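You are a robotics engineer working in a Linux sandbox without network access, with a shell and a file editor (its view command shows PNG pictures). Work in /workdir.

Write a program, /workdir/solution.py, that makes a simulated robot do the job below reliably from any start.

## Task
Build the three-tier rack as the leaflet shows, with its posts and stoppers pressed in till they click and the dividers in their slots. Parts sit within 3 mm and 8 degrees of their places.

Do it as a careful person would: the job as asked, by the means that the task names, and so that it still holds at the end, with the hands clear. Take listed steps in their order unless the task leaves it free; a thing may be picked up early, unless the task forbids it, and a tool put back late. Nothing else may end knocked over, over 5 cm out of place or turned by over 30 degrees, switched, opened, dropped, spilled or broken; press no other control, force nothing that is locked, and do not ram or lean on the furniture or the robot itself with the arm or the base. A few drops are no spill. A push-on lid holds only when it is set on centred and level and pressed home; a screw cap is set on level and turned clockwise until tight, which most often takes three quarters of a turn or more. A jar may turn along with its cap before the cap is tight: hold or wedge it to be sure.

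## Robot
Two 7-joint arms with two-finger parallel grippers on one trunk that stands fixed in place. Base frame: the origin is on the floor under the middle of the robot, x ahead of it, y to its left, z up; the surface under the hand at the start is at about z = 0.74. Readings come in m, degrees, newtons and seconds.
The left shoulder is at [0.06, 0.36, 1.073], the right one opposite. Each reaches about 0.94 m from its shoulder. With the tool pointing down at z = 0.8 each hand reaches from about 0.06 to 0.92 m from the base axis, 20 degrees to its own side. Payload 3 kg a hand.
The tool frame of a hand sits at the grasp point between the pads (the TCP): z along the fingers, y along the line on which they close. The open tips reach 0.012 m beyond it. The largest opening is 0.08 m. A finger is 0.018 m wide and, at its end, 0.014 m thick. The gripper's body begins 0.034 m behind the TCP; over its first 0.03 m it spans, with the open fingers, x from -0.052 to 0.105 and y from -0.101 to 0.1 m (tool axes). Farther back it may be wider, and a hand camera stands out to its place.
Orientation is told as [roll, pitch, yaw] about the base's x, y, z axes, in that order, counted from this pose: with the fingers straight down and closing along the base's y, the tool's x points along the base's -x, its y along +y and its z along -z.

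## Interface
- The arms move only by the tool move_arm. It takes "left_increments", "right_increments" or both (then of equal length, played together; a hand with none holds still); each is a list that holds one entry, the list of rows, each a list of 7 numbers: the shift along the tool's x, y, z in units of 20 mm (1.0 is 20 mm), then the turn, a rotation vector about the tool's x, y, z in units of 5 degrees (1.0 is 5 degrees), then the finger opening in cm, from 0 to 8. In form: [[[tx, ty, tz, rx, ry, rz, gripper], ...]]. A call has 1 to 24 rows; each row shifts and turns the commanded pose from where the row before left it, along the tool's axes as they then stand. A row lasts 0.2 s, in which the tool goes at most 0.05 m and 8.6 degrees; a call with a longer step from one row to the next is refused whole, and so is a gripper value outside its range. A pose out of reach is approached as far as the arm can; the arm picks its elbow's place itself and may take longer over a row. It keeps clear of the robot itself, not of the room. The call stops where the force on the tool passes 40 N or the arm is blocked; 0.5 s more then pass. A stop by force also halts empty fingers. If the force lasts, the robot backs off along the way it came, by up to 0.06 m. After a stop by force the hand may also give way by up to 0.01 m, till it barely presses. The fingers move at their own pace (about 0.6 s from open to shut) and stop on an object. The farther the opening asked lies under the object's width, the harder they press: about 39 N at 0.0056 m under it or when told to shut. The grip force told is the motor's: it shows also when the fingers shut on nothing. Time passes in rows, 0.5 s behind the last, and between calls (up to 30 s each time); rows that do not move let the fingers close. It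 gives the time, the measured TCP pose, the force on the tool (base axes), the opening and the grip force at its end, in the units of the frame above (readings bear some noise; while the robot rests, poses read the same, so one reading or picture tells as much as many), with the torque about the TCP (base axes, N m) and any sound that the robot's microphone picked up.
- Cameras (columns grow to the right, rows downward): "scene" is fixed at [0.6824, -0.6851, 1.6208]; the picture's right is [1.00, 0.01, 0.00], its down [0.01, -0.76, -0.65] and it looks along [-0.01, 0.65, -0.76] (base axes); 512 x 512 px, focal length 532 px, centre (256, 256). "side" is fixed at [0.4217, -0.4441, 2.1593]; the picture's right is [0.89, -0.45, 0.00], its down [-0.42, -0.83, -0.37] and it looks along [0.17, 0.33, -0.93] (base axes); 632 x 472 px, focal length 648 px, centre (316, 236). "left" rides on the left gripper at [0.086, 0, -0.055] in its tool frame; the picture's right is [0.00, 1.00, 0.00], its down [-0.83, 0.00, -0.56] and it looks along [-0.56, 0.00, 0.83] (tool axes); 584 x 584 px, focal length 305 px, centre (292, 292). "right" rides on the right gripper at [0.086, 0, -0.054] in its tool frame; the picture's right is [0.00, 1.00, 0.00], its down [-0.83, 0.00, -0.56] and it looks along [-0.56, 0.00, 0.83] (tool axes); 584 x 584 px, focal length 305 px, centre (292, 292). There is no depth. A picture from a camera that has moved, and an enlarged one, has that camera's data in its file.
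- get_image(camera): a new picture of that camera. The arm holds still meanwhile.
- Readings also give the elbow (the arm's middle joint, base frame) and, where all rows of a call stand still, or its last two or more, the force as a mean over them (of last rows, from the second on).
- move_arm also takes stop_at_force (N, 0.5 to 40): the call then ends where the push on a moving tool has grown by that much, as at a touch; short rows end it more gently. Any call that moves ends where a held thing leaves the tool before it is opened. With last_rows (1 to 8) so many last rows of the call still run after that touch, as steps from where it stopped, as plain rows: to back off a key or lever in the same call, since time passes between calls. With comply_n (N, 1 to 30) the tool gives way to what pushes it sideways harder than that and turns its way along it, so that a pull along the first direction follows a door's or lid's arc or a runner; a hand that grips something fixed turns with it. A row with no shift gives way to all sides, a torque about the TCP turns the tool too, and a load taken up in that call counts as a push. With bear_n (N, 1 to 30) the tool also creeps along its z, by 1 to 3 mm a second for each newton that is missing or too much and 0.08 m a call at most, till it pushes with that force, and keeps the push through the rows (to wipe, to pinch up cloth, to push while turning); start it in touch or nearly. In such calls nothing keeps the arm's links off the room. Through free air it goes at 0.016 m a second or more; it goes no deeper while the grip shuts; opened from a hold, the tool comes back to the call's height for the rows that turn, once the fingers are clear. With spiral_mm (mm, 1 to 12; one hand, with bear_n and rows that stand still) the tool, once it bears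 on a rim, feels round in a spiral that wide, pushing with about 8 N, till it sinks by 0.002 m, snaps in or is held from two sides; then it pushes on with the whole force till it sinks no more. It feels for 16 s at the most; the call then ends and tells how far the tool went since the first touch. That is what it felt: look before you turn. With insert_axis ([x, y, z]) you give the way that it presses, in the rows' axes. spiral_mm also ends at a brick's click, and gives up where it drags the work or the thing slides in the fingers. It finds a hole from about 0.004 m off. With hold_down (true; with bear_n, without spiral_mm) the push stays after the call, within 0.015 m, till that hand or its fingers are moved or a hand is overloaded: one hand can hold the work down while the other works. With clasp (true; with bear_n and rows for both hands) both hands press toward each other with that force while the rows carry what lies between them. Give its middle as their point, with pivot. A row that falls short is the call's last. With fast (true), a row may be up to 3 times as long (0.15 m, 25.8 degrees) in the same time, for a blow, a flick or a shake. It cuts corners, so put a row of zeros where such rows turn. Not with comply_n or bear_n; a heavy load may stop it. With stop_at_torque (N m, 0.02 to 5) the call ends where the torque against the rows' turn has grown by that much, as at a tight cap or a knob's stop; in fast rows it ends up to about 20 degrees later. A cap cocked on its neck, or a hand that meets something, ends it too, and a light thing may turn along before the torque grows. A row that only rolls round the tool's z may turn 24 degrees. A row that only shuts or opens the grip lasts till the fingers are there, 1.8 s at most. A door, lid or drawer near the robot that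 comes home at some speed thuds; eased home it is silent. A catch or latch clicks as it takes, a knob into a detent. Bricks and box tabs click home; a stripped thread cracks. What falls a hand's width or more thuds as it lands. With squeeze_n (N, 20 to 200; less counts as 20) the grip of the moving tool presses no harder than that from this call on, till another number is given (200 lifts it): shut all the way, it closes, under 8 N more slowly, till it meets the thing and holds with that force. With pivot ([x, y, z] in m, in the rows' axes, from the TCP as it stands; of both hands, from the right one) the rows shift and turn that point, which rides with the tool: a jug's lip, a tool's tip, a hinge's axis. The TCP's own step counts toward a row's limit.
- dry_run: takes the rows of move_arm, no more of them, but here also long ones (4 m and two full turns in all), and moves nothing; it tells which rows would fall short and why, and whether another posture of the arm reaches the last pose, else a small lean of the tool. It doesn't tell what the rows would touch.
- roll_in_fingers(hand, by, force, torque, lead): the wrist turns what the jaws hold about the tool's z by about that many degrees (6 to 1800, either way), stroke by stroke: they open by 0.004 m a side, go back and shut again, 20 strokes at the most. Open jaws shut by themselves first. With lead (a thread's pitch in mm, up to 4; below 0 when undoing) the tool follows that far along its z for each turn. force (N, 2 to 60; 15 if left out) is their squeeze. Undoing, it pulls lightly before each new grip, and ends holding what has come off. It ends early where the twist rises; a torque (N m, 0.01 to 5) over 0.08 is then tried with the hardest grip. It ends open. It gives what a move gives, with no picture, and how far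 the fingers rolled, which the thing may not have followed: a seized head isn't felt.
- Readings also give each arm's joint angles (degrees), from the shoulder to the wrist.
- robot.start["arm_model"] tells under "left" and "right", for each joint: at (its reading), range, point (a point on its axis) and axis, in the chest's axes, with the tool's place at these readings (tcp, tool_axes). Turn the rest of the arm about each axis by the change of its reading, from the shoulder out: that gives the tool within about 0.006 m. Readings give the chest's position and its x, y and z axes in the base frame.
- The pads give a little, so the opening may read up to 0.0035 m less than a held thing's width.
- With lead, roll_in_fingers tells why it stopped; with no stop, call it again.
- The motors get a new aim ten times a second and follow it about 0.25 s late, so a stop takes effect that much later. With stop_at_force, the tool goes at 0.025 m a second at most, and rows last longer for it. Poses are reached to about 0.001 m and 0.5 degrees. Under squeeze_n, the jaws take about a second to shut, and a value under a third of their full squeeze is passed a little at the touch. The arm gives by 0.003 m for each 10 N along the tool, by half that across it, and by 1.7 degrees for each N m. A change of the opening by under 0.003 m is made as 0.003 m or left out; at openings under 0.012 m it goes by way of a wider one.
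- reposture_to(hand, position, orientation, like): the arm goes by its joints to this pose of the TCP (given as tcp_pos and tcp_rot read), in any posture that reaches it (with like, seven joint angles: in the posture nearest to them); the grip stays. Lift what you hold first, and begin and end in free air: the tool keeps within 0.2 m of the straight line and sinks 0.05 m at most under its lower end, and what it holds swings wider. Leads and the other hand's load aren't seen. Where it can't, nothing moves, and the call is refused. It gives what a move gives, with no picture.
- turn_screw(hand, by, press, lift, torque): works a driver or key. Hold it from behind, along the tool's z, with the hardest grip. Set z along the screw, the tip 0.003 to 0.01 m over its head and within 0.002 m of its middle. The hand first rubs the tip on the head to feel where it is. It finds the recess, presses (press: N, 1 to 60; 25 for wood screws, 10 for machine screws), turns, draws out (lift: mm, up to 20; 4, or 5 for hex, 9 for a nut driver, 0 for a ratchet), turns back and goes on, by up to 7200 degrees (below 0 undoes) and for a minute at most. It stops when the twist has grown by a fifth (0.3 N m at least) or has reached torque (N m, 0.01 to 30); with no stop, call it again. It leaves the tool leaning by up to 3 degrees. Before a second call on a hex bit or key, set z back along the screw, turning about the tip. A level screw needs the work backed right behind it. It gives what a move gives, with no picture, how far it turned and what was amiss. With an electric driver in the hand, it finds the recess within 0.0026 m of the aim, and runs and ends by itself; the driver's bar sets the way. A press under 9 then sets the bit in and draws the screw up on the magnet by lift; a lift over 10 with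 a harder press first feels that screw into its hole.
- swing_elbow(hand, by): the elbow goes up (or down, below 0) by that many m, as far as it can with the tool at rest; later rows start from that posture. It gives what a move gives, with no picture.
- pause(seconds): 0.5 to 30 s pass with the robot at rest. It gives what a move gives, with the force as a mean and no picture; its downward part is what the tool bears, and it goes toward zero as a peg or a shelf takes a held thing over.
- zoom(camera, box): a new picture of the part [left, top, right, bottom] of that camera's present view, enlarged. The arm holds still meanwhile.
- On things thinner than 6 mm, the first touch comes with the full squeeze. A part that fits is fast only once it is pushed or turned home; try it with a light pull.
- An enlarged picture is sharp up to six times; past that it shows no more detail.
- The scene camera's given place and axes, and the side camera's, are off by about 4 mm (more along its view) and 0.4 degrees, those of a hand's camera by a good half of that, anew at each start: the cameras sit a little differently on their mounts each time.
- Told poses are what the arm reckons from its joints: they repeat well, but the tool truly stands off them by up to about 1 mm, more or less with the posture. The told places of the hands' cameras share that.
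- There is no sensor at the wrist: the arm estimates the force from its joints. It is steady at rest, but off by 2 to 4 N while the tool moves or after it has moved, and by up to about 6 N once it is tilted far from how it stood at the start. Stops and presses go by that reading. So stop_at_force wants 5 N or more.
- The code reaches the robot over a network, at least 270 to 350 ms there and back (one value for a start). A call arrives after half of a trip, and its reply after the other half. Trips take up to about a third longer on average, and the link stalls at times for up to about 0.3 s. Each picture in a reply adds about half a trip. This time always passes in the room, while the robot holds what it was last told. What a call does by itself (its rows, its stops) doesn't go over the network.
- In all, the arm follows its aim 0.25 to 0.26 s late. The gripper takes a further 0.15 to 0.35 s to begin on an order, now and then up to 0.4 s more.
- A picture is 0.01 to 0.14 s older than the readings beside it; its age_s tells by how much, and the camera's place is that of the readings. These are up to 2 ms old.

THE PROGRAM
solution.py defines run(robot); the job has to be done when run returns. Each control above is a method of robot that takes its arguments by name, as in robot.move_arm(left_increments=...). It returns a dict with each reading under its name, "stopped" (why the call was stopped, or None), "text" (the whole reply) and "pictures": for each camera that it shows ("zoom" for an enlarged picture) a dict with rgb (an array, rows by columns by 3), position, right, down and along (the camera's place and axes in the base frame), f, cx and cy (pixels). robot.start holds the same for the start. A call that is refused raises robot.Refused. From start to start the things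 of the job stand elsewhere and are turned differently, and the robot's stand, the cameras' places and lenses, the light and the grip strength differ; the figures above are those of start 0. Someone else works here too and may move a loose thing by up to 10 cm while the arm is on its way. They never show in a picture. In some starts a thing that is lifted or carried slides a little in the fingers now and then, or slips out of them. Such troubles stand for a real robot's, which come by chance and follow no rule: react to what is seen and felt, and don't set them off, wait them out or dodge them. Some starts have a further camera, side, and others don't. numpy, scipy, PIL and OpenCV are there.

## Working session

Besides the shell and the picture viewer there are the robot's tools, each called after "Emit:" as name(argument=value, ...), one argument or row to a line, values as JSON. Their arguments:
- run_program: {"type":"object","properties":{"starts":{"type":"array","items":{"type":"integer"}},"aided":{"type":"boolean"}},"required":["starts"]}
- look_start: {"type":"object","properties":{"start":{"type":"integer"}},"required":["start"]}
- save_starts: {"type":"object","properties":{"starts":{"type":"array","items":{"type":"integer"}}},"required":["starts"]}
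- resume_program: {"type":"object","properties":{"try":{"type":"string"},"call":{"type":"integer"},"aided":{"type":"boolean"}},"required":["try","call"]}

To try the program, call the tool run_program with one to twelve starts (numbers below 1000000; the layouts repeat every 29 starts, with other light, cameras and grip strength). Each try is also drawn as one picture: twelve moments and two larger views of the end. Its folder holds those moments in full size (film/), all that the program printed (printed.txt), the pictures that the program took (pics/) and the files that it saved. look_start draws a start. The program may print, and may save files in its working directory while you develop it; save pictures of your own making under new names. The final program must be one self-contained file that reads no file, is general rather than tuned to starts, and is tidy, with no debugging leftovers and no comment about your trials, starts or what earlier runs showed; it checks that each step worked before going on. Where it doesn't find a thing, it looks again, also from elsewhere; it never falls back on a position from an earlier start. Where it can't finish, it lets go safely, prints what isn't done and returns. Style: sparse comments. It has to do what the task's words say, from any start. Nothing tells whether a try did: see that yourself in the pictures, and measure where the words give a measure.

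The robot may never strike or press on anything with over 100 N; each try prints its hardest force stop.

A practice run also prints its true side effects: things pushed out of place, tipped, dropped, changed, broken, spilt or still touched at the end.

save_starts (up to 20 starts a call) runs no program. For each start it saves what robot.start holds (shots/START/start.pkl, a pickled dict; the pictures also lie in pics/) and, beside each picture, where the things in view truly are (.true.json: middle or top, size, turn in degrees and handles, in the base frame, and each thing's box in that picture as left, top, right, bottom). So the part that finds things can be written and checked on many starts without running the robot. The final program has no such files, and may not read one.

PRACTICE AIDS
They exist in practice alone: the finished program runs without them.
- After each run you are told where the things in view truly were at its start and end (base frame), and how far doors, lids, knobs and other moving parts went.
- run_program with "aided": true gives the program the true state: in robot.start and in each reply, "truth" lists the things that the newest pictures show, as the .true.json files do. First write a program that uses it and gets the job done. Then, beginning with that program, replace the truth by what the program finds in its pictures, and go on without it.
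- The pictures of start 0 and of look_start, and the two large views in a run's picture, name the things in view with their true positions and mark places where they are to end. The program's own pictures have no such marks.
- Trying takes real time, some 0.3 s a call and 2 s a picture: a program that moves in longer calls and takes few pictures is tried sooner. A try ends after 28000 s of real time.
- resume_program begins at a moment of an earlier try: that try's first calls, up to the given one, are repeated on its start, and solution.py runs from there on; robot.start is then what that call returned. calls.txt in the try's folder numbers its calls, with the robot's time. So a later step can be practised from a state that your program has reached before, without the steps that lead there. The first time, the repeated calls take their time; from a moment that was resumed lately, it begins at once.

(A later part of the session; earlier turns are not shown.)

```bash
cd /workdir; ls; wc -l src/*; cat build.sh; cat src/15_dev*; ls runs | tail -30
```

```text
benches.pkl
build.sh
dev.py
jt.py
lib0.py
log.txt
mont.py
pics
probe1.py
probe2.py
probe3.py
probe4.py
probe5.py
runs
shots
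solution.py
src
start0
sub.py
t1.py
t_col.py
t_dbg.py
t_dbg2.py
t_drag.py
t_faint.py
t_find.py
t_fit.py
t_fix.py
t_free.py
t_ik.py
t_leaf.py
t_map.py
t_miss.py
t_move.py
t_multi.py
t_plan.py
t_post.py
t_res.py
t_shape.py
t_slot.py
t_stop.py
t_tilt.py
t_why.py
t_z.py
tab.py
vis.py
   163 src/10_geometry.py
    68 src/15_dev.py
   273 src/20_vision.py
   397 src/30_bench.py
   314 src/40_arm.py
   289 src/50_planning.py
   749 src/60_job.py
  2253 total
#!/bin/sh
# build.sh [final]
cd /workdir
if [ "$1" = final ]; then cat src/*.py | grep -v '  #D$' | sed 's/^\( *\)#F /\1/' > solution.py; else cat src/*.py > solution.py; fi
python3 -c "import ast;ast.parse(open('solution.py').read())" && wc -l solution.py
import time as _time  #D
_LOG = {'file': None, 'pic': 0}  #D
np.set_printoptions(precision=4, suppress=True, linewidth=200)  #D
def note(*words):  #D
    if _LOG['file'] is None: _LOG['file'] = open('log.txt', 'w')  #D
    print(*words, file=_LOG['file'], flush=True)  #D
def mm(v): return np.round(np.asarray(v) * 1000, 1).tolist()  #D
def st(s): return '(' + ' '.join(f'{v:.4f}' for v in s[:3]) + ' ' + ' '.join(f'{v:.1f}' for v in s[3:]) + ')'  #D
def note_reply(arm, reply, target, options):  #D
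    heard = [l for l in reply['text'].split('\n') if not l.startswith(('left', 'right', 't:', 'chest', 'stopped'))]  #D
    m = stance_of(arm.tool, target[3])  #D
    note(f"      t{reply['t']:.0f} {arm.side[0]}", st(m), 'err', mm(m[:3] - target[:3]), np.round(m[3:] - target[3:], 1).tolist(), 'F', arm.force.tolist(), 'w', arm.width, 'q', np.rint(arm.joints).astype(int).tolist(), options or '', (reply['stopped'] or '')[:110], ' '.join(heard)[:200])  #D
def note_picture(name, shots, things, scene, faint=False):  #D
    from PIL import Image  #D
    ims = []  #D
    for sh in shots:  #D
        im = np.clip(sh.rgb, 0, 255).astype(np.uint8).copy()  #D
        for t in things:  #D
            px = sh.outline(t, scene, faint and t.colour == 'white')[1]; off = sh.edges(t, scene, 2 * MM, faint)[2]  #D
            for q, o in zip(px, off): cv2.circle(im, tuple(int(round((v - .5) * 8)) for v in q), 7, (0, 255, 0) if np.isfinite(o) else (255, 0, 0), -1, cv2.LINE_AA, 3)  #D
        ims.append(cv2.resize(im, (584, 584)))  #D
    _LOG['pic'] += 1  #D
    Image.fromarray(np.hstack(ims)).save(f"v{_LOG['pic']:03d}_{name}.jpg", quality=88)  #D
    note(f"   picture v{_LOG['pic']:03d}_{name}")  #D
def twist(T): return mm(T[:3, 3]) + np.round(Rotation.from_matrix(T[:3, :3]).as_rotvec(degrees=True), 1).tolist()  #D
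def note_bench(b):  #D
    note('bench', {k: len(b.loose(k)) for k in ('tray', 'post', 'divider', 'stopper')}, 'kit', b.kit.pose[:2, 3], 'leaflet', b.leaflet and b.leaflet.pose[:2, 3], 'doubts', len(b.doubts))  #D
    for t in b.loose('tray') + b.loose('stopper'): note('   ', t, t.middle, 'lean', round(lean(t.pose)), 'head', round(heading(t.pose[:3, 0] if t.kind == 'tray' else -t.pose[:3, 2]), 1))  #D
import pickle as _pk, os as _os, glob as _glob  #D
def dump(name, job, shots=()):  #D
    class P(_pk.Pickler):  #D
        def persistent_id(self, o):  #D
            if o is job.left.robot: return 'robot'  #D
            if isinstance(o, type) or callable(o) and hasattr(o, '__code__'):  #D
                if getattr(o, '__module__', 0) == dump.__module__ and globals().get(o.__name__) is o: return o.__name__  #D
    slim = []  #D
    for s in shots:  #D
        c = Shot.__new__(Shot); c.__dict__.update(s.__dict__); c.maps = {}; c.rgb = np.clip(s.rgb + .5, 0, 255).astype(np.uint8); slim.append(c)  #D
    with open(name + '.pkl', 'wb') as f: P(f).dump((job, slim))  #D
def undump(path, robot=None):  #D
    class U(_pk.Unpickler):  #D
        def persistent_load(self, k): return robot if k == 'robot' else globals()[k]  #D
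    job, shots = U(open(path, 'rb')).load()  #D
    for s in shots: s.rgb = s.rgb.astype(np.float32)  #D
    return job, shots  #D
def resumed(robot):  #D
    if robot.start['t'] < 1: return None  #D
    path = min(_glob.glob(RESUME + '/job*.pkl') + _glob.glob(RESUME + '/trouble*.pkl'), key=lambda p: abs(int(p[-8:-4]) - robot.start['t']))  #D
    note('resumed', path, robot.start['t'])  #D
    job = undump(path, robot)[0]  #D
    for arm in job.arms: arm.read(robot.start)  #D
    if 'trouble' in path: job.recover(False)  #D
    return job  #D
_SP = {'rng': None, 'hold': None, 'left': None, 'count': 0}  #D
def spoil(arm, rows, options):  #D
    if not DROPS or not arm.held or options or arm.other.opening == 0: return  #D
    if _SP['rng'] is None: _SP['rng'] = np.random.default_rng(int(abs(arm.robot.start['right_tcp_pos'][0]) * 1e4) + SEED)  #D
    if _SP['hold'] is not arm.origin:  #D
        _SP['hold'] = arm.origin; r = _SP['rng']  #D
        _SP['left'] = int(r.integers(4, 24)) if r.random() < DROPS.get(arm.held.kind, 0) and _SP['count'] < DROPS['most'] else None  #D
    if _SP['left'] is not None:  #D
        k = _SP['left']; _SP['left'] -= len(rows)  #D
        if k < len(rows):  #D
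            _SP['left'] = None; _SP['count'] += 1; note('SPOIL', arm.held); tail = len(rows) - k  #D
            rows[k + 1:] = [r for r in rows[k + 1:k + 4]] + [[0.0] * 7 for _ in range(4)]  #D
            for r in rows[k:k + 4]: r[6] = min(arm.width * 100 + 1.2, 8)  #D
            del rows[24 * (k // 24 + 1):]  #D
DROPS, SEED, RESUME = {'divider': 0.2, 'post': 0.15, 'stopper': 0.15, 'tray': 0.25, 'most': 3}, 0, ''  #D
015_start79
015_start80
016_start58
016_start59
016_start62
016_start75
016_start79
016_start86
017_start75
018_start91
018_start93
018_start94
018_start95
018_start96
018_start97
018_start98
018_start99
019_start98
020_start98
021_start95
022_start96
023_start95
024_start100
024_start101
024_start102
024_start103
024_start104
024_start105
024_start106
024_start107
```

```bash
cd /workdir; cat src/60_job*| head -520
```

```text
PEGS = [flat(x, y, TRAY_HEIGHT - PEG) for x, y in SOCKETS]
SEATS = {'divider': [flat(x, 0, 0.004, 90) for x in SLOTS], 'post': PEGS, 'stopper': PEGS, 'tray': [flat(0, 0, TIER)]}
STEPS = [('divider', 'lavender'), ('post', 'lavender'), ('tray', 'lavender'), ('post', 'pink'), ('tray', 'pink'),
         ('divider', 'teal'), ('stopper', 'teal')]
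DEPTH = {'divider': 0.036, 'post': PEG, 'stopper': PEG, 'tray': 0.012}
WIDTH = {'divider': (0.002, 0.007), 'post': (0.014, 0.021), 'stopper': (0.014, 0.046), 'tray': (0.0012, 0.008)}
VIEWS = [(0, -15), (90, 0), (170, 25)]
PECKS = MM * np.array([(0, 0), (0, 1), (0, -1), (0, 0), (1.5, 0), (-1.5, 0),
                       (0, 0), (3.5, 0), (-3.5, 0), (0, 2), (0, -2)])


class GiveUp(Exception):
    """The job cannot be finished."""


class Worker:
    """Moves the arms about the bench, and takes, sets down and fits single parts."""

    def __init__(self, robot):
        self.arms = self.left, self.right = Arm(robot, 'left'), Arm(robot, 'right')
        self.left.other, self.right.other = self.right, self.left
        self.bench = Bench()

    def room(self, without=None):
        gone = [part for thing in (without, self.left.held, self.right.held) if thing for part in self.bench.stack(thing)]
        return Room(self.bench, [thing for thing in self.bench.things if thing not in gone])

    def way(self, arm, goal, room):
        """The stances up and across to above the goal, and those down to it."""
        level = arm.held is not None and arm.held.kind == 'tray'
        legs = room.route(arm, arm.stance, goal, hand_cloud(arm.opening, arm.held, arm.hold), level)
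        parts = [legs[:-1], legs[-1:]] if len(legs) > 1 and legs[-1][0, 2] > goal[2] + 0.04 else [legs]
        return [sweep(part, 0.03 if arm.held else 0.045) for part in parts]

    def fly(self, arm, way):
        arm.glide(way[0])
        arm.raise_elbow(0.1 if arm.miss(arm.parked) < 0.02 and not arm.held else 0.008)
        for path in way[1:]:
            arm.go(np.vstack([arm.stance, path[1:]]))

    def park(self, arm):
        arm.untangle()
        if arm.miss(arm.parked) > 0.02:
            self.fly(arm, self.way(arm, arm.parked, self.room()))

    def travel(self, arm, goal):
        arm.untangle()
        way = self.way(arm, goal, self.room())
        if arm.gap(np.vstack(way)) < 0.02:
            self.park(arm.other)
        self.fly(arm, way)
        if arm.miss(goal) > 0.01:
            raise Trouble(f'the {arm.side} arm falls short')

    def look(self, arm, point, turn, pitch, distance=0.27):
        room, cloud = self.room(), hand_cloud(0.08)
        stance = arm.aimed(point, -arm.sign * turn, pitch, distance, 22)
        stance[2] = max(stance[2], 0.94)
        for _ in range(100):
            stretch, roll, bend = (value[0] for value in arm.posture(stance)[:3])
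            if not 0.38 < stretch < 0.685:
                stance[:2] += 0.005 * np.sign(0.5 - stretch) * unit(stance[:2] - arm.shoulder[:2])
            elif bend < 14 or roll > 100:
                stance[5] *= 0.9
            elif (room.sunk(room.wide, apply(frames(stance)[0], cloud)) > -LIFT
                  or room.sunk(room.broad, arm.forearm(stance)[0]) > -0.08):
                stance[2] += 0.01
        arm.opening = 0.08
        self.travel(arm, stance)
        return arm.shot()

    def look_round(self, x, y):
        arm = min((arm for arm in self.arms if not arm.held), key=lambda arm: abs(y - arm.shoulder[1]))
        height = max(self.room().top[cell_of(np.array([x, y]))], BOARD)
        return [self.look(arm, (x, y, height), *view) for view in VIEWS]

    def survey(self):
        if RESUME and self.bench.things: return  #D
        bench = self.bench = Bench()
        shots = []
        for x, y in ((0.56, 0.23), (0.66, 0.34), (0.5, 0.14)):
            for arm in self.arms:
                self.travel(arm, np.array([x, arm.sign * y - 0.03, 1.1, 0, 0, 0]))
                shots.append(arm.shot())
            bench.find_trays(shots, 0.15)
            if not bench.missing('tray'):
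                break
        else:
            raise Trouble('a tray is not to be seen')
        trays = sorted(bench.things, key=lambda tray: -tray.middle[1])
        for arm, tray in ((self.left, trays[0]), (self.right, trays[2])):
            shots += [self.look(arm, tray.middle - (0.04, 0, 0), *view) for view in VIEWS]
        shots.append(self.look(self.right, trays[1].middle, 170, 25, 0.33))
        drifts = {shot: spread(0.5, 0.04) for shot in shots}
        fit(shots, bench.scene, [resting(thing) for thing in bench.things], (8, 4, 2), drifts, spread(2.5, 0.25))
        bench.find_standing(shots)
        bench.find_kit()
        if bench.kit is None:
            raise Trouble('the posts and dividers are not to be seen')
        fit(shots, bench.scene, [resting(thing) for thing in bench.things], (4, 2), drifts, spread(2.5, 0.25))
        bench.find_leaflet(shots)
        bench.find_table(shots)
        bench.find_stoppers(shots)
        note_bench(bench)  #D
        self.search(bench.doubts)

    def search(self, spots):
        """Looks round these spots, and then over the whole table, till every part is found."""
        bench, shots, visited = self.bench, [], []
        spots = list(spots) + [apply(bench.kit.pose, (x, y, 0))[:2] for x in (0.06, 0.24) for y in (0.25, -0.25)]
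        while spots and len(visited) < 9 and any(bench.missing(kind) for kind in COUNTS):
            spot = spots.pop(0)
            if all(np.linalg.norm(np.subtract(spot, other)) > 0.06 for other in visited):
                note('search', np.array(spot), {kind: bench.missing(kind) for kind in COUNTS})  #D
                visited.append(spot)
                shots += self.look_round(*spot)
                dump(f'search{_LOG["pic"]:03d}_{len(visited)}', self, shots[-3:])  #D
                known = list(bench.things)  #D
                bench.find_missing(shots, spot)
                note_picture('search', shots[-3:], [t for t in bench.things if t not in known], bench.scene)  #D
                for t in bench.things: note('   found', t, t.middle, 'lean', round(lean(t.pose))) if t not in known else None  #D
                spots = bench.doubts[:len(visited) % 2] + spots

    def review(self):
        """Checks from above that the loose things are where they were, and looks for those that are not."""
        bench = self.bench
        shots = [self.look(self.left if y > 0 else self.right, apply(bench.kit.pose, (0.1, y, 0)), *view, 0.33)
                 for y in (0.25, -0.25, -0.01) for view in VIEWS[:2]]
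        note_picture('review', shots[::2], bench.things, bench.scene)  #D
        gone = [thing for thing in bench.loose(*COUNTS) if not bench.confirm(shots, thing)]
        for thing in gone:
            if bench.load(thing):
                self.find_rack()
            else:
                bench.things.remove(thing)
        self.search([thing.middle[:2] for thing in gone])

    def find_rack(self):
        self.bench.find_rack(self.look_round(*self.bench.top_tier().middle[:2]))

    def lose(self, thing):
        for part in self.bench.stack(thing):
            self.bench.things.remove(part)
        self.search([thing.middle[:2]])

    def confirm(self, arm, thing):
        shot = arm.shot()
        there = self.bench.confirm([shot], thing)
        note_picture(f'at_{thing.kind}', [shot], [thing], self.bench.scene)  #D
        if not there:
            if self.bench.load(thing):
                self.find_rack()
            else:
                self.lose(thing)
            raise Trouble(f'the {thing} is not where it was')

    def choose(self, things, ways, goals, before=None, after=None):
        """The best plan for taking one of these things to one of these goals, if there is any."""
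        before, best = before or self.room(), None
        for thing in things:
            later = after or (self.room(thing) if thing.kind == 'tray' else before)
            for arm in self.arms:
                extra = 0.0
                if thing.kind == 'post' and thing.upright:
                    # Posts beside the rack go first. The right arm reaches only the nearest ones, which are kept for it.
                    extra = (4 * ramp(self.bench.from_rack(thing), 0.05, 0.08) + (arm is self.right)
                             + 20 * max(arm.sign * (other.middle - thing.middle)[1] for other in things))
                best = planned(arm, thing, ways, goals, before, later, None, best.cost if best else np.inf, extra) or best
        return best

    def pick(self, plan):
        arm, thing = plan.arm, plan.thing
        note(f'pick {thing} at', thing.middle, arm.side, f'cost {plan.cost:.2f}', st(plan.pick))  #D
        above = 0.06 if thing.kind == 'tray' else 0.045
        for _ in range(3):
            arm.opening = 0.05 if thing.upright and thing.kind not in RADIUS else 0.08
            self.travel(arm, self.hover(arm, plan.pick, above))
            self.confirm(arm, thing)
            plan = planned(arm, thing, plan.ways, plan.goals, self.room(), self.room(thing), plan.pick)
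            if plan is None:
                raise Trouble(f'the {thing} does not lie as it seemed')
            if arm.miss(self.hover(arm, plan.pick, above)) < 0.015:
                break
        note('   grip', st(plan.pick), f'{plan.opening:.3f} cost {plan.cost:.2f}')  #D
        thing.failed.append(plan.pick)
        arm.opening = plan.opening
        self.travel(arm, raised(arm.stance, -0.003))
        self.travel(arm, raised(plan.pick, above - 0.003))
        arm.settle(raised(plan.pick, above - 0.012))
        if arm.line(plan.pick, 0.005, stop_at_force=10) and arm.miss(plan.pick) > 4 * MM:
            raise Trouble(f'the fingers met something on the way to the {thing}')
        edgewise = thing.kind == 'divider' and not thing.upright
        if edgewise:
            arm.lower(0.003, 6, 0.001)
            arm.ease()
        arm.grip(0.0)
        narrowest, widest = (0.033, 0.0415) if edgewise else WIDTH[thing.kind]
        if not narrowest < arm.width < widest:
            raise Trouble(f'the fingers missed the {thing}')
        thing.failed.clear()
        arm.origin = thing.pose
        aside = apply(inverse(arm.tool), plan.pick[:3]) * (1, 0, 1)
        if thing.kind in RADIUS and arm.width < 0.024:
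            thing.pose = squared(thing, plan.pick[3])
        self.bench.move(thing, arm.tool @ pose(aside) @ inverse(frames(plan.pick)[0]) @ thing.pose)
        arm.take(thing, plan.opening)
        arm.go(paced([arm.stance, raised(arm.stance, 0.03)], 0.008))
        return arm

    def hover(self, arm, pick, height):
        """The stance above a grip at which the fingers can stand open."""
        room = self.room()
        tips = apply(frames(pick)[0], finger_cloud(arm.opening))
        return raised(pick, max(height, room.sunk(room.snug, tips) + 0.005))

    def watch(self, arm, point):
        """Brings the free hand to where its camera sees the other hand's work from the side."""
        helper, room = arm.other, self.room()
        helper.opening = 0.08
        stances = [helper.aimed(point, yaw, slope - 56, distance) for yaw in range(0, 360, 15)
                   for slope in (20, 30, 40) for distance in (0.26, 0.32, 0.4)]
        stances = np.vstack([helper.stance, helper.unwound(np.array(stances))])
        cameras = frames(stances) @ helper.mount
        sight = point - cameras[:, :3, 3]
        distance = np.linalg.norm(sight, axis=1)
        costs = (0.5 * helper.strain(stances) + 4 * distance + 4 * (1 - np.abs(unit(sight) @ arm.tool[:3, 1]))
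                 + np.minimum(np.abs(stances - helper.stance) @ LIKENESS / 6, 0.5)
                 + 5 * arm.hides(point + 0.012 * np.vstack([np.eye(3), -np.eye(3)]), cameras[:, :3, 3]))
        if self.bench.leaflet and arm.held.colour == 'white':
            # A white part shows badly against the leaflet.
            back = inverse(self.bench.leaflet.pose)
            costs += 0.7 * np.isfinite(LEAFLET.entry(apply(back, point), unit(sight) @ back[:3, :3].T))
        costs[(unit(sight) * cameras[:, :3, 2]).sum(1) < 0.95] = np.inf
        for k in np.argsort(costs)[:np.isfinite(costs).sum()]:
            if (helper.gap(stances[k]) > 0.03 and room.in_sight(cameras[k, :3, 3], point)
                    and room.sunk(room.wide, apply(frames(stances[k])[0], hand_cloud(0.08))) < -LIFT
                    and room.sunk(room.broad, helper.forearm(stances[k])[0]) < -0.08):
                way = self.way(helper, stances[k], room)
                if helper.gap(np.vstack(way)) > 0.01:
                    note(f'   watch {k} cost {costs[k]:.2f}', st(stances[k]))  #D
                    if k:
                        self.fly(helper, way)
                    return True
        note('   no watch')  #D
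        return False

    def inspect(self, arm, tier, point, watched):
        """Measures how the held part lies in the fingers, and where the tier stands."""
        thing, bench = arm.held, self.bench
        shots = [arm.shot()]
        if watched:
            shots.append(arm.other.shot(point, 0.16 if thing.kind in RADIUS else 0.3))
        play = spread((4, 0.2, 4), (0.1, 8, 0.1)) if thing.kind == 'divider' else spread((4, 0.6, 4), (1.5, 8, 1.5))
        former, results = tier.pose, []
        dump(f'insp{_LOG["pic"] + 1:03d}', self, shots)  #D
        for tipped in (0, -22, 22) if thing.kind in RADIUS else (0,):
            thing.pose = arm.tool @ pose(turn=spin([0, tipped * DEG, 0])) @ arm.hold
            for shot in shots:
                shot.drift = np.eye(4)
            groups = [Loose([thing], arm.tool, play), Loose(bench.stack(tier), former, spread((4, 4, 0), (0, 0, 2)))]
            drifts = {shot: spread(1.5, 0.2) for shot in shots}
            quality = fit(shots, bench.scene, groups, (10, 6, 3, 2, 2), drifts, faint=True)
            note('   inspect', [(str(t), q[0], round(q[1], 2)) for t, q in quality.items()][:2], 'held', twist(inverse(arm.tool) @ thing.pose @ inverse(arm.hold)), 'tier', twist(inverse(former) @ tier.pose), 'drift', *[twist(sh.drift) for sh in shots])  #D
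            if not tipped: note_picture(f'insp_{thing.kind}', shots, list(quality), bench.scene, True)  #D
            results.append((quality[thing][1], thing.pose, quality[tier][1], tier.pose))
            bench.move(tier, former)
            if quality[thing][1] > 0.7:
                break
        share, thing.pose, tier_share, frame = max(results, key=lambda result: result[0])
        if tier_share < 0.35:
            self.find_rack()
            raise Trouble(f'the {tier} is not where it was')
        if share < 0.25:
            raise Trouble(f'the {thing} does not lie in the fingers as expected')
        bench.move(tier, frame)
        arm.take(thing, arm.clearance)

    def aim(self, arm, goals):
        cost, stance, goal = setting(arm, arm.hold, arm.clearance, goals, self.room(), arm.stance[3], slack=SLACK)
        if goal is None:
            raise Trouble(f'the {arm.held} cannot be set down as it is held')
        note('   aim', st(stance), round(cost, 1))  #D
        return stance, goal

    def lay(self, arm, goals):
        """Sets the held part down on the table."""
        thing = arm.held
        stance, goal = self.aim(arm, goals)
        self.travel(arm, raised(stance, 0.025))
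        arm.settle(raised(stance, 0.018))
        arm.line(raised(stance, -0.003), 0.003, stop_at_force=7)
        arm.ease()
        arm.release(arm.clearance)
        self.bench.move(thing, goal)
        arm.go(paced([arm.stance, raised(arm.stance, 0.035)], 0.01))
        self.travel(arm, raised(stance, 0.05))
        arm.opening = 0.08
        self.travel(arm, raised(stance, 0.06))
        self.confirm(arm, thing)

    def drag(self, arm, thing, press, shift):
        """Slides a part along under the shut fingers."""
        arm.opening = 0.0
        self.travel(arm, raised(press, 0.03))
        arm.settle(raised(press, 0.012))
        arm.line(raised(press, -0.012), 0.002, stop_at_force=7)
        start = raised(arm.stance, -2.5 * MM)
        arm.follow(np.vstack([arm.stance, paced([start, start + np.pad(shift, (0, 3))], 0.005)]), stop_at_force=20)
        self.bench.move(thing, pose((arm.stance - start)[:3] * (1, 1, 0)) @ thing.pose)
        arm.go(paced([arm.stance, raised(arm.stance, 0.04)], 0.01))
        self.lose(thing)

    def pass_over(self, giver, goals):
        """The other hand takes a divider by its faces from the hand that holds it by its edges."""
        taker, thing = giver.other, giver.held
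        meeting = handover(giver, goals, self.room())
        if meeting is None:
            raise Trouble('the divider cannot be passed to the other hand')
        mine, its, hold = meeting
        self.park(taker)
        self.travel(giver, mine)
        taker.opening = 0.05
        self.fly(taker, self.way(taker, backed(its, 0.16), self.room()))
        taker.settle(backed(its, 0.05))
        thing.pose = giver.tool @ inverse(frames(mine)[0]) @ frames(its)[0] @ hold
        shots = [taker.shot(), giver.shot()]
        group = Loose([thing], giver.tool, spread((4, 1, 3), (3, 6, 2)))
        before = thing.pose  #D
        share = fit(shots, self.bench.scene, [group], (8, 4, 2), {shot: spread(1, 0.2) for shot in shots})[thing][1]
        note('   pass', round(share, 2), twist(inverse(before) @ thing.pose))  #D
        note_picture('pass', shots, [thing], self.bench.scene)  #D
        giver.take(thing, 0.056)
        its = stance_of(thing.pose @ inverse(hold), its[3])
        taker.opening = 0.02
        try:
            taker.settle(backed(its, 0.03))
            if share < 0.3 or taker.line(its, 0.005, stop_at_force=10) and taker.miss(its) > 4 * MM:
                raise Trouble('the other hand does not get to the divider')
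            giver.held = None
            taker.grip(0.0)
            if WIDTH['divider'][0] < taker.width < WIDTH['divider'][1]:
                taker.take(thing, 0.02)
                taker.origin = giver.origin
                giver.release(0.056)
            else:
                taker.release(0.02)
                giver.held = thing
                raise Trouble('the other hand missed the divider')
        finally:
            free = giver if taker.held or taker.dropped else taker
            free.line(backed(free.stance, 0.16))
            self.park(free)
        return taker

    def place(self, arm, goals, tier):
        """Fits the held part to its seat on a tier of the rack."""
        thing = arm.held
        first, goal = self.aim(arm, goals)
        seat, depth = inverse(tier.pose) @ goal, DEPTH[thing.kind]

        def stance(height, offset=(0, 0)):
            return stance_of(tier.pose @ seat @ pose((*offset, height)) @ inverse(arm.hold), first[3])

        def height():
            return thing.pose[2, 3] - (tier.pose @ seat)[2, 3]

        self.travel(arm, stance(depth + LIFT))
        point = goal[:3, 3] + UP * (depth + LIFT)
        watched = self.watch(arm, point)
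        for offset in PECKS:
            for _ in range(0 if offset.any() else 3):
                if arm.miss(stance(depth + LIFT)) > 5 * MM:
                    arm.settle(stance(depth + LIFT))
                self.inspect(arm, tier, point, watched)
                if arm.miss(stance(depth + LIFT)) < 5 * MM:
                    break
            arm.settle(stance(depth + 0.005, offset))
            arm.line(stance(-0.005, offset), 0.0025, stop_at_force=7)
            note(f'   down to {height() * 1000:.1f} mm, aside', mm(thing.pose[:2, 3] - (tier.pose @ seat)[:2, 3]))  #D
            if arm.clicked or height() < 3.5 * MM:
                break
            arm.go(paced([arm.stance, raised(arm.stance, depth + 0.007 - height())], 0.008))
        else:
            raise Trouble(f'the {thing} does not go into its place')
        if thing.kind in RADIUS:
            for force in (16, 24, 32):
                if not arm.clicked:
                    arm.lower(0.004 + force * 0.6 * MM, force, 0.0012)
            note(f'   pressed to {height() * 1000:.1f} mm, clicked', arm.clicked)  #D
            if not arm.clicked:
                raise Trouble(f'the {thing} does not click')
        arm.ease()
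        arm.release(arm.clearance)
        thing.pose, thing.tray = tier.pose @ seat, tier
        arm.go(paced([arm.stance, raised(arm.stance, 0.045)], 0.012))
        if thing.kind not in RADIUS:
            shots = [arm.shot()] + ([arm.other.shot(point, 0.3)] if watched else [])
            if not self.seated(shots, thing) and not self.seated(self.look_round(*thing.middle[:2]), thing):
                self.lose(thing)
                raise Trouble(f'the {thing} does not sit in its place')

    def seated(self, shots, thing):
        """Whether the pictures show a part on its seat."""
        tier, seat, middle = thing.tray, thing.pose, thing.middle
        groups = [Loose([thing], seat, spread(3, 3)), Loose([tier], tier.pose, spread(0, 0))]
        drifts = {shot: spread(3, 0.3) for shot in shots}
        seen, share = fit(shots, self.bench.scene, groups, (9, 5, 3, 2), drifts, faint=True)[thing]
        note('   seated', thing, seen, round(share, 2), twist(inverse(seat) @ thing.pose))  #D
        note_picture(f'done_{thing.kind}', shots, [thing, tier], self.bench.scene, True)  #D
        shift, turn = np.linalg.norm(thing.middle - middle), Rotation.from_matrix(thing.pose[:3, :3] @ seat[:3, :3].T)
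        thing.pose = seat
        return seen > 10 and share > 0.4 and shift < 2.6 * MM and turn.magnitude() < 2.7 * DEG


class Job(Worker):
    """Decides what goes where and when."""

    site = None

    def effort(self, frame):
        """How hard the sockets of a base standing here are to reach, infinite unless all are over the board."""
        sockets = apply(frame, [seat[:3, 3] for seat in PEGS])[:, :2]
        if lean(frame) > 2 or frame[2, 3] > BOARD + 4 * MM or any(self.bench.ground(x, y) != BOARD for x, y in sockets):
            return np.inf
        reach = np.min([np.linalg.norm(sockets - arm.shoulder[:2], axis=1) for arm in self.arms], axis=0)
        return ((np.maximum(reach - 0.76, 0) / 0.08) ** 2).sum()

    def covered(self, frame, size=(0.135, 0.105)):
        return [stopper for stopper in self.bench.loose('stopper')
                if (np.abs(apply(inverse(frame), stopper.middle)[:2]) < size).all()]

    def toil(self, stopper, room=None):
        """How hard a stopper is to take."""
        plan = self.choose([stopper], seizes, None, room)
        return plan.cost if plan else np.inf

    def places(self, room, xs, ys, yaws):
        """Those of these places on the board where the base has room, each with its effort."""
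        for x, y, yaw in itertools.product(xs, ys, yaws):
            frame = self.bench.kit.pose @ flat(x, y, 0, yaw)
            outline = apply(frame, CLOUDS['tray']) * (1, 1, 0) + UP * BOARD
            if room.sunk(room.snug, outline) < MM and np.isfinite(self.effort(frame)):
                yield self.effort(frame) + (room.sunk(room.wide, outline) > 0.02), frame

    def choose_site(self):
        """Where the rack is within reach and clear of the stoppers that cannot be taken yet."""
        bench = self.bench
        base, stoppers = bench.tray(TRAYS[0]), bench.loose('stopper')
        room = Room(bench, [thing for thing in bench.things if thing not in bench.stack(base) + stoppers])
        stuck = {stopper: 2 if np.isfinite(self.toil(stopper, self.room(base))) else 8
                 for stopper in stoppers if np.isinf(self.toil(stopper))}
        sites = [(effort + 1.5 + 0.7 * len(self.covered(frame)), frame)
                 for effort, frame in self.places(room, (0.1125, 0.125, 0.14, 0.16), np.arange(-8, 9, 2) / 100, [90])]
        best = np.inf, base.pose
        for cost, frame in sorted(sites + [(self.effort(base.pose), base.pose)], key=lambda site: site[0]):
            if cost < best[0]:
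                cost += 3 * abs(apply(inverse(bench.kit.pose), frame[:3, 3])[1])
                cost += sum(worth for stopper, worth in stuck.items()
                            if np.isinf(self.toil(stopper, self.finished(frame, [stopper]))))
                best = min(best, (cost, frame), key=lambda site: site[0])
        note('site', round(self.effort(base.pose), 2), list(stuck.values()), round(best[0], 2), best[1][:2, 3])  #D
        return best[1]

    def finished(self, site, parts):
        """The room as it will be when only these parts are left to fit."""
        top = site @ flat(0, 0, 2 * TIER)
        rack = [Thing('tray', '', top)] + [Thing('divider', '', top @ seat) for seat in SEATS['divider']]
        return Room(self.bench, rack + parts)

    def spots(self, thing, later):
        """Level places where a small part may lie from now on, the roomiest first."""
        top, kit = np.maximum(self.room(thing).top, later.top), self.bench.kit.pose
        size = 0.02 if thing.kind == 'stopper' else 0.04
        even = (cv2.dilate(top, disc(size + 0.008)) - top < MM) & (top - cv2.erode(top, disc(0.7 * size)) < MM)
        even &= ((top < BOARD + MM) | (np.abs(top - HOLDER) < MM)) & (cv2.erode(self.bench.bare, disc(0.014)) > 0)
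        grid = np.array(list(itertools.product(np.arange(-0.06, 0.23, 0.005), np.arange(-0.35, 0.355, 0.005), [0])))
        holes = POST_HOLES + STOPPER_HOLES + [(x + along, y) for x, y in DIVIDER_HOLES for along in np.arange(-6, 7) / 100]
        solid = np.linalg.norm(grid[:, None, :2] - np.array(holes), axis=2).min(1) > 0.021
        spots = apply(kit, grid[solid])
        spots[:, 2] = top[cell_of(spots)]
        spots = spots[even[cell_of(spots)]]
        around = sum(cv2.blur(top, (size, size)) for size in (41, 161))[cell_of(spots)] - 1.5 * spots[:, 2]
        chosen = []
        for spot in spots[np.argsort(around + 0.1 * spots[:, 0])]:
            if all(np.linalg.norm(spot - other) > 0.06 for other in chosen):
                chosen.append(spot)
        return [spot + UP * (RADIUS.get(thing.kind, 0) + MM) for spot in chosen[:14]]

    def relay(self, things, sockets, later, below=np.inf):
        """Lays one of these round parts where it goes better to one of the sockets, if that can be done."""
        kind, goals = things[0].kind, []
        if self.choose(things, seizes, None) is None:
            return False
        for spot, bearing in itertools.product(self.spots(things[0], later), range(-20, 340, 90)):
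            ghost = [lying(kind, spot, bearing)]
            onward = self.choose(ghost, grips, sockets, later, later)
            cost = min(onward.cost, 7) if onward else 8 if self.choose(ghost, seizes, None, later) else np.inf
            goals += [(lying(kind, spot, bearing + turn).pose, 2 * cost + abs(turn) / 60)
                      for turn in (-30, 0, 30) if cost < below]
        goals += [(pose(4 * MM * UP) @ goal, cost + 3) for goal, cost in goals]
        plan = self.choose(things, seizes, goals) if goals else None
        note('relay', kind, len(goals), sorted(round(float(c) / 2, 1) for _, c in goals[1::3])[:8], plan and round(plan.cost, 1))  #D
        if plan:
            self.lay(self.pick(plan), goals)
        return plan is not None

    def work_free(self, thing):
        """Drags a part that no grip fits one stroke toward where there is more room, if that can be done."""
        room, shell = self.room(thing), CLOUDS[thing.kind]
        core = apply(thing.pose, shell - np.clip(shell - shell.mean(0), -0.003, 0.003))
        around = cv2.blur(room.top, (101, 101)) + cv2.blur(room.wide, (15, 15))
        inside = cv2.erode(self.bench.bare, disc(0.04))
        moves = []
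        for bearing in range(0, 360, 15):
            shifts = np.arange(31)[:, None] * 0.005 * flat(0, 0, 0, bearing)[:3, 0]
            under = room.top[cell_of(core + shifts[:, None])]
            caught = (under > core[:, 2] + 2 * MM).sum(1)
            for k in (4, 6, 9, 14, 22, 30):
```

```bash
cd /workdir; sed -n 520,760p src/60_job.py
```

```text
            for k in (4, 6, 9, 14, 22, 30):
                ghost = Thing(thing.kind, thing.colour, pose(shifts[k]) @ thing.pose)
                if caught[:k + 1].max() == caught[0] and inside[cell_of(ghost.middle)]:
                    gain = around[cell_of(thing.middle)] - around[cell_of(ghost.middle)]
                    toil = self.toil(ghost, room) + 3 * (np.ptp(under[k]) > 3 * MM)
                    moves.append((min(toil, 10) + k / 30 - 60 * gain, shifts[k]))
        note('work free', thing, len(moves), [(round(float(c), 1), mm(s)[:2]) for c, s in sorted(moves, key=lambda m: m[0])[:8]])  #D
        for cost, shift in sorted(moves, key=lambda move: move[0])[:30]:
            if thing.kind in RADIUS:
                # A round part soon rolls out from under the fingers.
                shift = shift * 0.024 / max(np.linalg.norm(np.cross(shift, thing.pose[:3, 2])), 0.024)
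            (_, press), arm = min(((dragged(arm, thing, shift, room), arm) for arm in self.arms), key=lambda way: way[0][0])
            if press is not None and cost < 9:
                note('   drag', arm.side, st(press), mm(shift))  #D
                self.drag(arm, thing, press, shift)
                return True
        return False

    def unslot(self, thing):
        """Takes out a divider if it is what keeps the fingers from a part that fell into its tray."""
        bench = self.bench
        holes = [goal for hole in bench.free_holes('divider') for goal in alike('divider', hole)]
        for divider in [part for part in bench.things if part.kind == 'divider' and part.tray and holes]:
            plan = np.isfinite(self.toil(thing, self.room(divider))) and self.choose([divider], grips, holes)
            if plan:
                divider.tray = None
                self.lay(self.pick(plan), holes)
                return True
        return False

    def fallen(self, kind):
        """The parts of a kind that lie on their side, or only those that lie in the rack if there are any."""
        things = [thing for thing in self.bench.loose(kind) if not thing.upright and kind != 'tray']
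        return [thing for thing in things if not self.bench.from_rack(thing)] or things

    def clear_stoppers(self):
        """Moves away the stoppers that the rack would make hard to take. Gives those that have to go but cannot."""
        stoppers, stuck = self.bench.loose('stopper'), []
        sockets = [goal for seat in PEGS for goal in alike('stopper', self.site @ flat(0, 0, 2 * TIER) @ seat)]
        boxed = [part for part in self.fallen('divider') + self.fallen('post') if np.isinf(self.toil(part))]
        for stopper in stoppers:
            later = self.toil(stopper, self.finished(self.site, stoppers))
            needed = (np.isinf(later) or self.off_site() and stopper in self.covered(self.site)
                      or any(np.linalg.norm(part.middle - stopper.middle) < 0.1 for part in boxed)
                      or any(stopper in self.covered(tray.pose, (0.09, 0.06)) for tray in self.bench.loose('tray')))
            if needed or later > 2.5 and self.toil(stopper) < later - 1:
                others = [other for other in stoppers if other is not stopper]
                if not self.relay([stopper], sockets, self.finished(self.site, others)) and needed:
                    stuck.append(stopper)
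        return stuck

    def off_site(self):
        shift = inverse(self.site) @ self.bench.tray(TRAYS[0]).pose
        return np.linalg.norm(shift[:3, 3]) > 0.008 or abs(wrap(heading(shift[:3, 0]), 180)) > 4

    def move_base(self, goals):
        plan = self.choose([self.bench.tray(TRAYS[0])], grips, goals) if goals else None
        if plan:
            self.lay(self.pick(plan), goals)
        return plan is not None

    def make_way(self, stopper):
        """Sets the base aside if it is what keeps the hands from a stopper."""
        bench = self.bench
        base, goals = bench.tray(TRAYS[0]), []
        if np.isfinite(self.toil(stopper)) or np.isinf(self.toil(stopper, self.room(base))):
            return False
        places = self.places(self.room(base), np.arange(0.1, 0.21, 0.0125), np.arange(-12, 13, 2) / 100, (0, 45, 90, 135))
        places = [(2 + effort / 10, frame) for effort, frame in places] + [(0, self.site)] * (not self.covered(self.site))
        others = [thing for thing in bench.things if thing not in bench.stack(base)]
        for cost, frame in places:
            cost += self.toil(stopper, Room(bench, others + [Thing('tray', '', frame)]))
            goals += alike('tray', frame, cost) if np.isfinite(cost) else []
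        note('make way', len(places), len(goals))  #D
        return self.move_base(goals)

    def set_base(self):
        self.site = self.choose_site()
        for _ in range(5):
            stuck = self.clear_stoppers()
            if not any(np.isfinite(self.toil(stopper)) or self.make_way(stopper) for stopper in stuck):
                break
        if self.off_site() and not self.covered(self.site):
            self.move_base(alike('tray', self.site))

    def open_seats(self, kind, tier):
        """The poses of the seats that are still empty, the farthest first."""
        seats = [tier.pose @ seat for seat in SEATS[kind]]
        filled = [part.pose[:3, 3] for part in self.bench.load(tier)]
        seats = [seat for seat in seats if all(np.linalg.norm(place - seat[:3, 3]) > 0.01 for place in filled)]
        return sorted(seats, key=lambda seat: -np.linalg.norm(seat[:3, 3] - self.left.shoulder))

    def fetch(self, kind, tier, goals):
        """Takes up a part in such a way that it can go to one of the goals."""
        for _ in range(8):
            fallen = self.fallen(kind)
            if self.choose(fallen, seizes, None) or not any(map(self.work_free, fallen)) and not any(map(self.unslot, fallen)):
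                break
        things = self.bench.loose(kind)
        if kind == 'tray':
            things = [thing for thing in things if TRAYS.index(thing.colour) == TRAYS.index(tier.colour) + 1]
        if not things:
            self.search([])
            raise Trouble(f'a {kind} is not to be found')
        fallen = [thing for thing in self.fallen(kind) if kind != 'stopper' or not self.bench.from_rack(thing)]
        plan = self.choose(fallen, seizes, None) if kind == 'divider' else None
        if plan:
            return self.pick(plan)
        # The dividers next to the rack go first, as it will soon stand in their way.
        nearest = [min(things, key=self.bench.from_rack)] * (kind == 'divider')
        for group in (fallen, nearest, things):
            group = [thing for thing in group if thing.upright or kind != 'divider']
            for _ in range(4 * bool(group)):
                plan = self.choose(group, grips, goals)
                loose = [thing for thing in group if kind in RADIUS and not (plan and thing.upright)]
                if plan and (plan.cost < 4.5 or plan.thing.upright) or not loose:
                    break
                later = self.room(loose[0] if len(loose) == 1 else None)
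                if not self.relay(loose, goals, later, plan.cost - 1 if plan else np.inf):
                    break
            else:
                plan = self.choose(group, grips, goals)
            if plan:
                return self.pick(plan)
        raise Trouble(f'no {kind} can be brought to its place')

    def fill(self, kind, colour):
        """Fits one more part of a kind to the tier of this colour."""
        bench = self.bench
        base, tier = bench.tray(TRAYS[0]), bench.tray(colour)
        if tier is None or base is None:
            self.search([])
            raise Trouble(f'the {colour} tray is not to be found')
        arm = next((arm for arm in self.arms if arm.held), None)
        if not arm or arm.held is base or arm.held.kind != kind:
            if arm:
                self.put_back(arm)
            if not bench.load(base):
                self.set_base()
            self.site, arm = base.pose, None
            if kind != 'stopper':
                self.clear_stoppers()
        seats = self.open_seats(kind, tier)
        note('STEP', kind, colour, seats[0][:3, 3])  #D
        order = {'post': 10, 'divider': 2}.get(kind, 0)
        goals = [goal for k, seat in enumerate(seats) for goal in alike(kind, seat, order * k)]
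        arm = arm or self.fetch(kind, tier, goals)
        if kind == 'divider' and arm.width > 0.02:
            arm = self.pass_over(arm, goals)
        self.place(arm, goals, tier)

    def put_back(self, arm):
        """Sets the held part down where it came from, in its holder, or else on a free spot."""
        thing = arm.held
        goals = [(arm.origin, 0.0)]
        goals += [goal for hole in self.bench.free_holes(thing.kind) for goal in alike(thing.kind, hole, 2)]
        lowest = thing.middle[2] - apply(thing.pose, CLOUDS[thing.kind])[:, 2].min() - RADIUS.get(thing.kind, 0)
        goals += [(pose(spot + UP * lowest - thing.middle) @ thing.pose, 20) for spot in self.spots(thing, self.room())]
        self.lay(arm, goals)

    def recover(self, afresh):
        """Lifts the hands clear and finds what was dropped. Afresh, it also empties them and checks the table."""
        for arm in self.arms:
            if not arm.held and arm.opening < 0.01:
                arm.release(min(max(arm.clearance, arm.width + 0.012), 0.08))
            room = self.room()
            depth = room.sunk(room.wide, apply(arm.tool, hand_cloud(arm.opening, arm.held, arm.hold))) + LIFT
            if depth > 0:
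                arm.follow(paced([arm.stance, raised(arm.stance, min(depth, 0.04))], 0.01))
        for arm in self.arms:
            thing, arm.dropped = arm.dropped, None
            if thing:
                self.lose(thing)
            if arm.held and afresh:
                self.put_back(arm)
        if afresh and self.bench.kit:
            self.review()

    def persist(self, step, *arguments):
        for attempt in range(9):
            try:
                if attempt:
                    self.recover(attempt % 3 == 0)
                return step(*arguments)
            except (Trouble, ValueError) as trouble:
                reason = trouble
                print(f'Trying again, as {trouble}.')
                note('TROUBLE', trouble, '' if isinstance(trouble, Trouble) else __import__('traceback').format_exc())  #D
                dump(f'trouble{self.left.time:04.0f}', self)  #D
        raise GiveUp(reason)

    def unfinished(self):
        return [(kind, colour) for kind, colour in STEPS
                if self.bench.tray(colour) is None or self.open_seats(kind, self.bench.tray(colour))]

    def build(self):
        self.persist(self.survey)
        for _ in range(40):
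            if not self.unfinished():
                return
            dump(f'job{self.left.time:04.0f}', self)  #D
            self.persist(self.fill, *self.unfinished()[0])
        raise GiveUp('the parts do not stay in place')

    def withdraw(self):
        """Sets down whatever is still held, and takes the hands away."""
        for arm, attempt in itertools.product(self.arms, range(3)):
            try:
                if arm.held and attempt < 2:
                    self.put_back(arm)
                elif arm.held:
                    arm.lower(arm.stance[2] - TABLE, 7, 0.005)
                if arm.opening < 0.01:
                    arm.release(min(arm.width + 0.012, 0.08))
                self.park(arm)
            except Trouble as trouble:
                print(f'While clearing up, {trouble}.')


def run(robot):
    #F job = Job(robot)
    job = resumed(robot) or Job(robot)  #D
    try:
        job.build()
        print('The rack is built.')
    except GiveUp as reason:
        missing = ', '.join(f'a {kind} on the {colour} tray' for kind, colour in job.unfinished())
        print(f'The rack is not finished, as {reason}. Still missing: {missing}.')
        note('GIVEUP', reason)  #D
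    job.withdraw()
```

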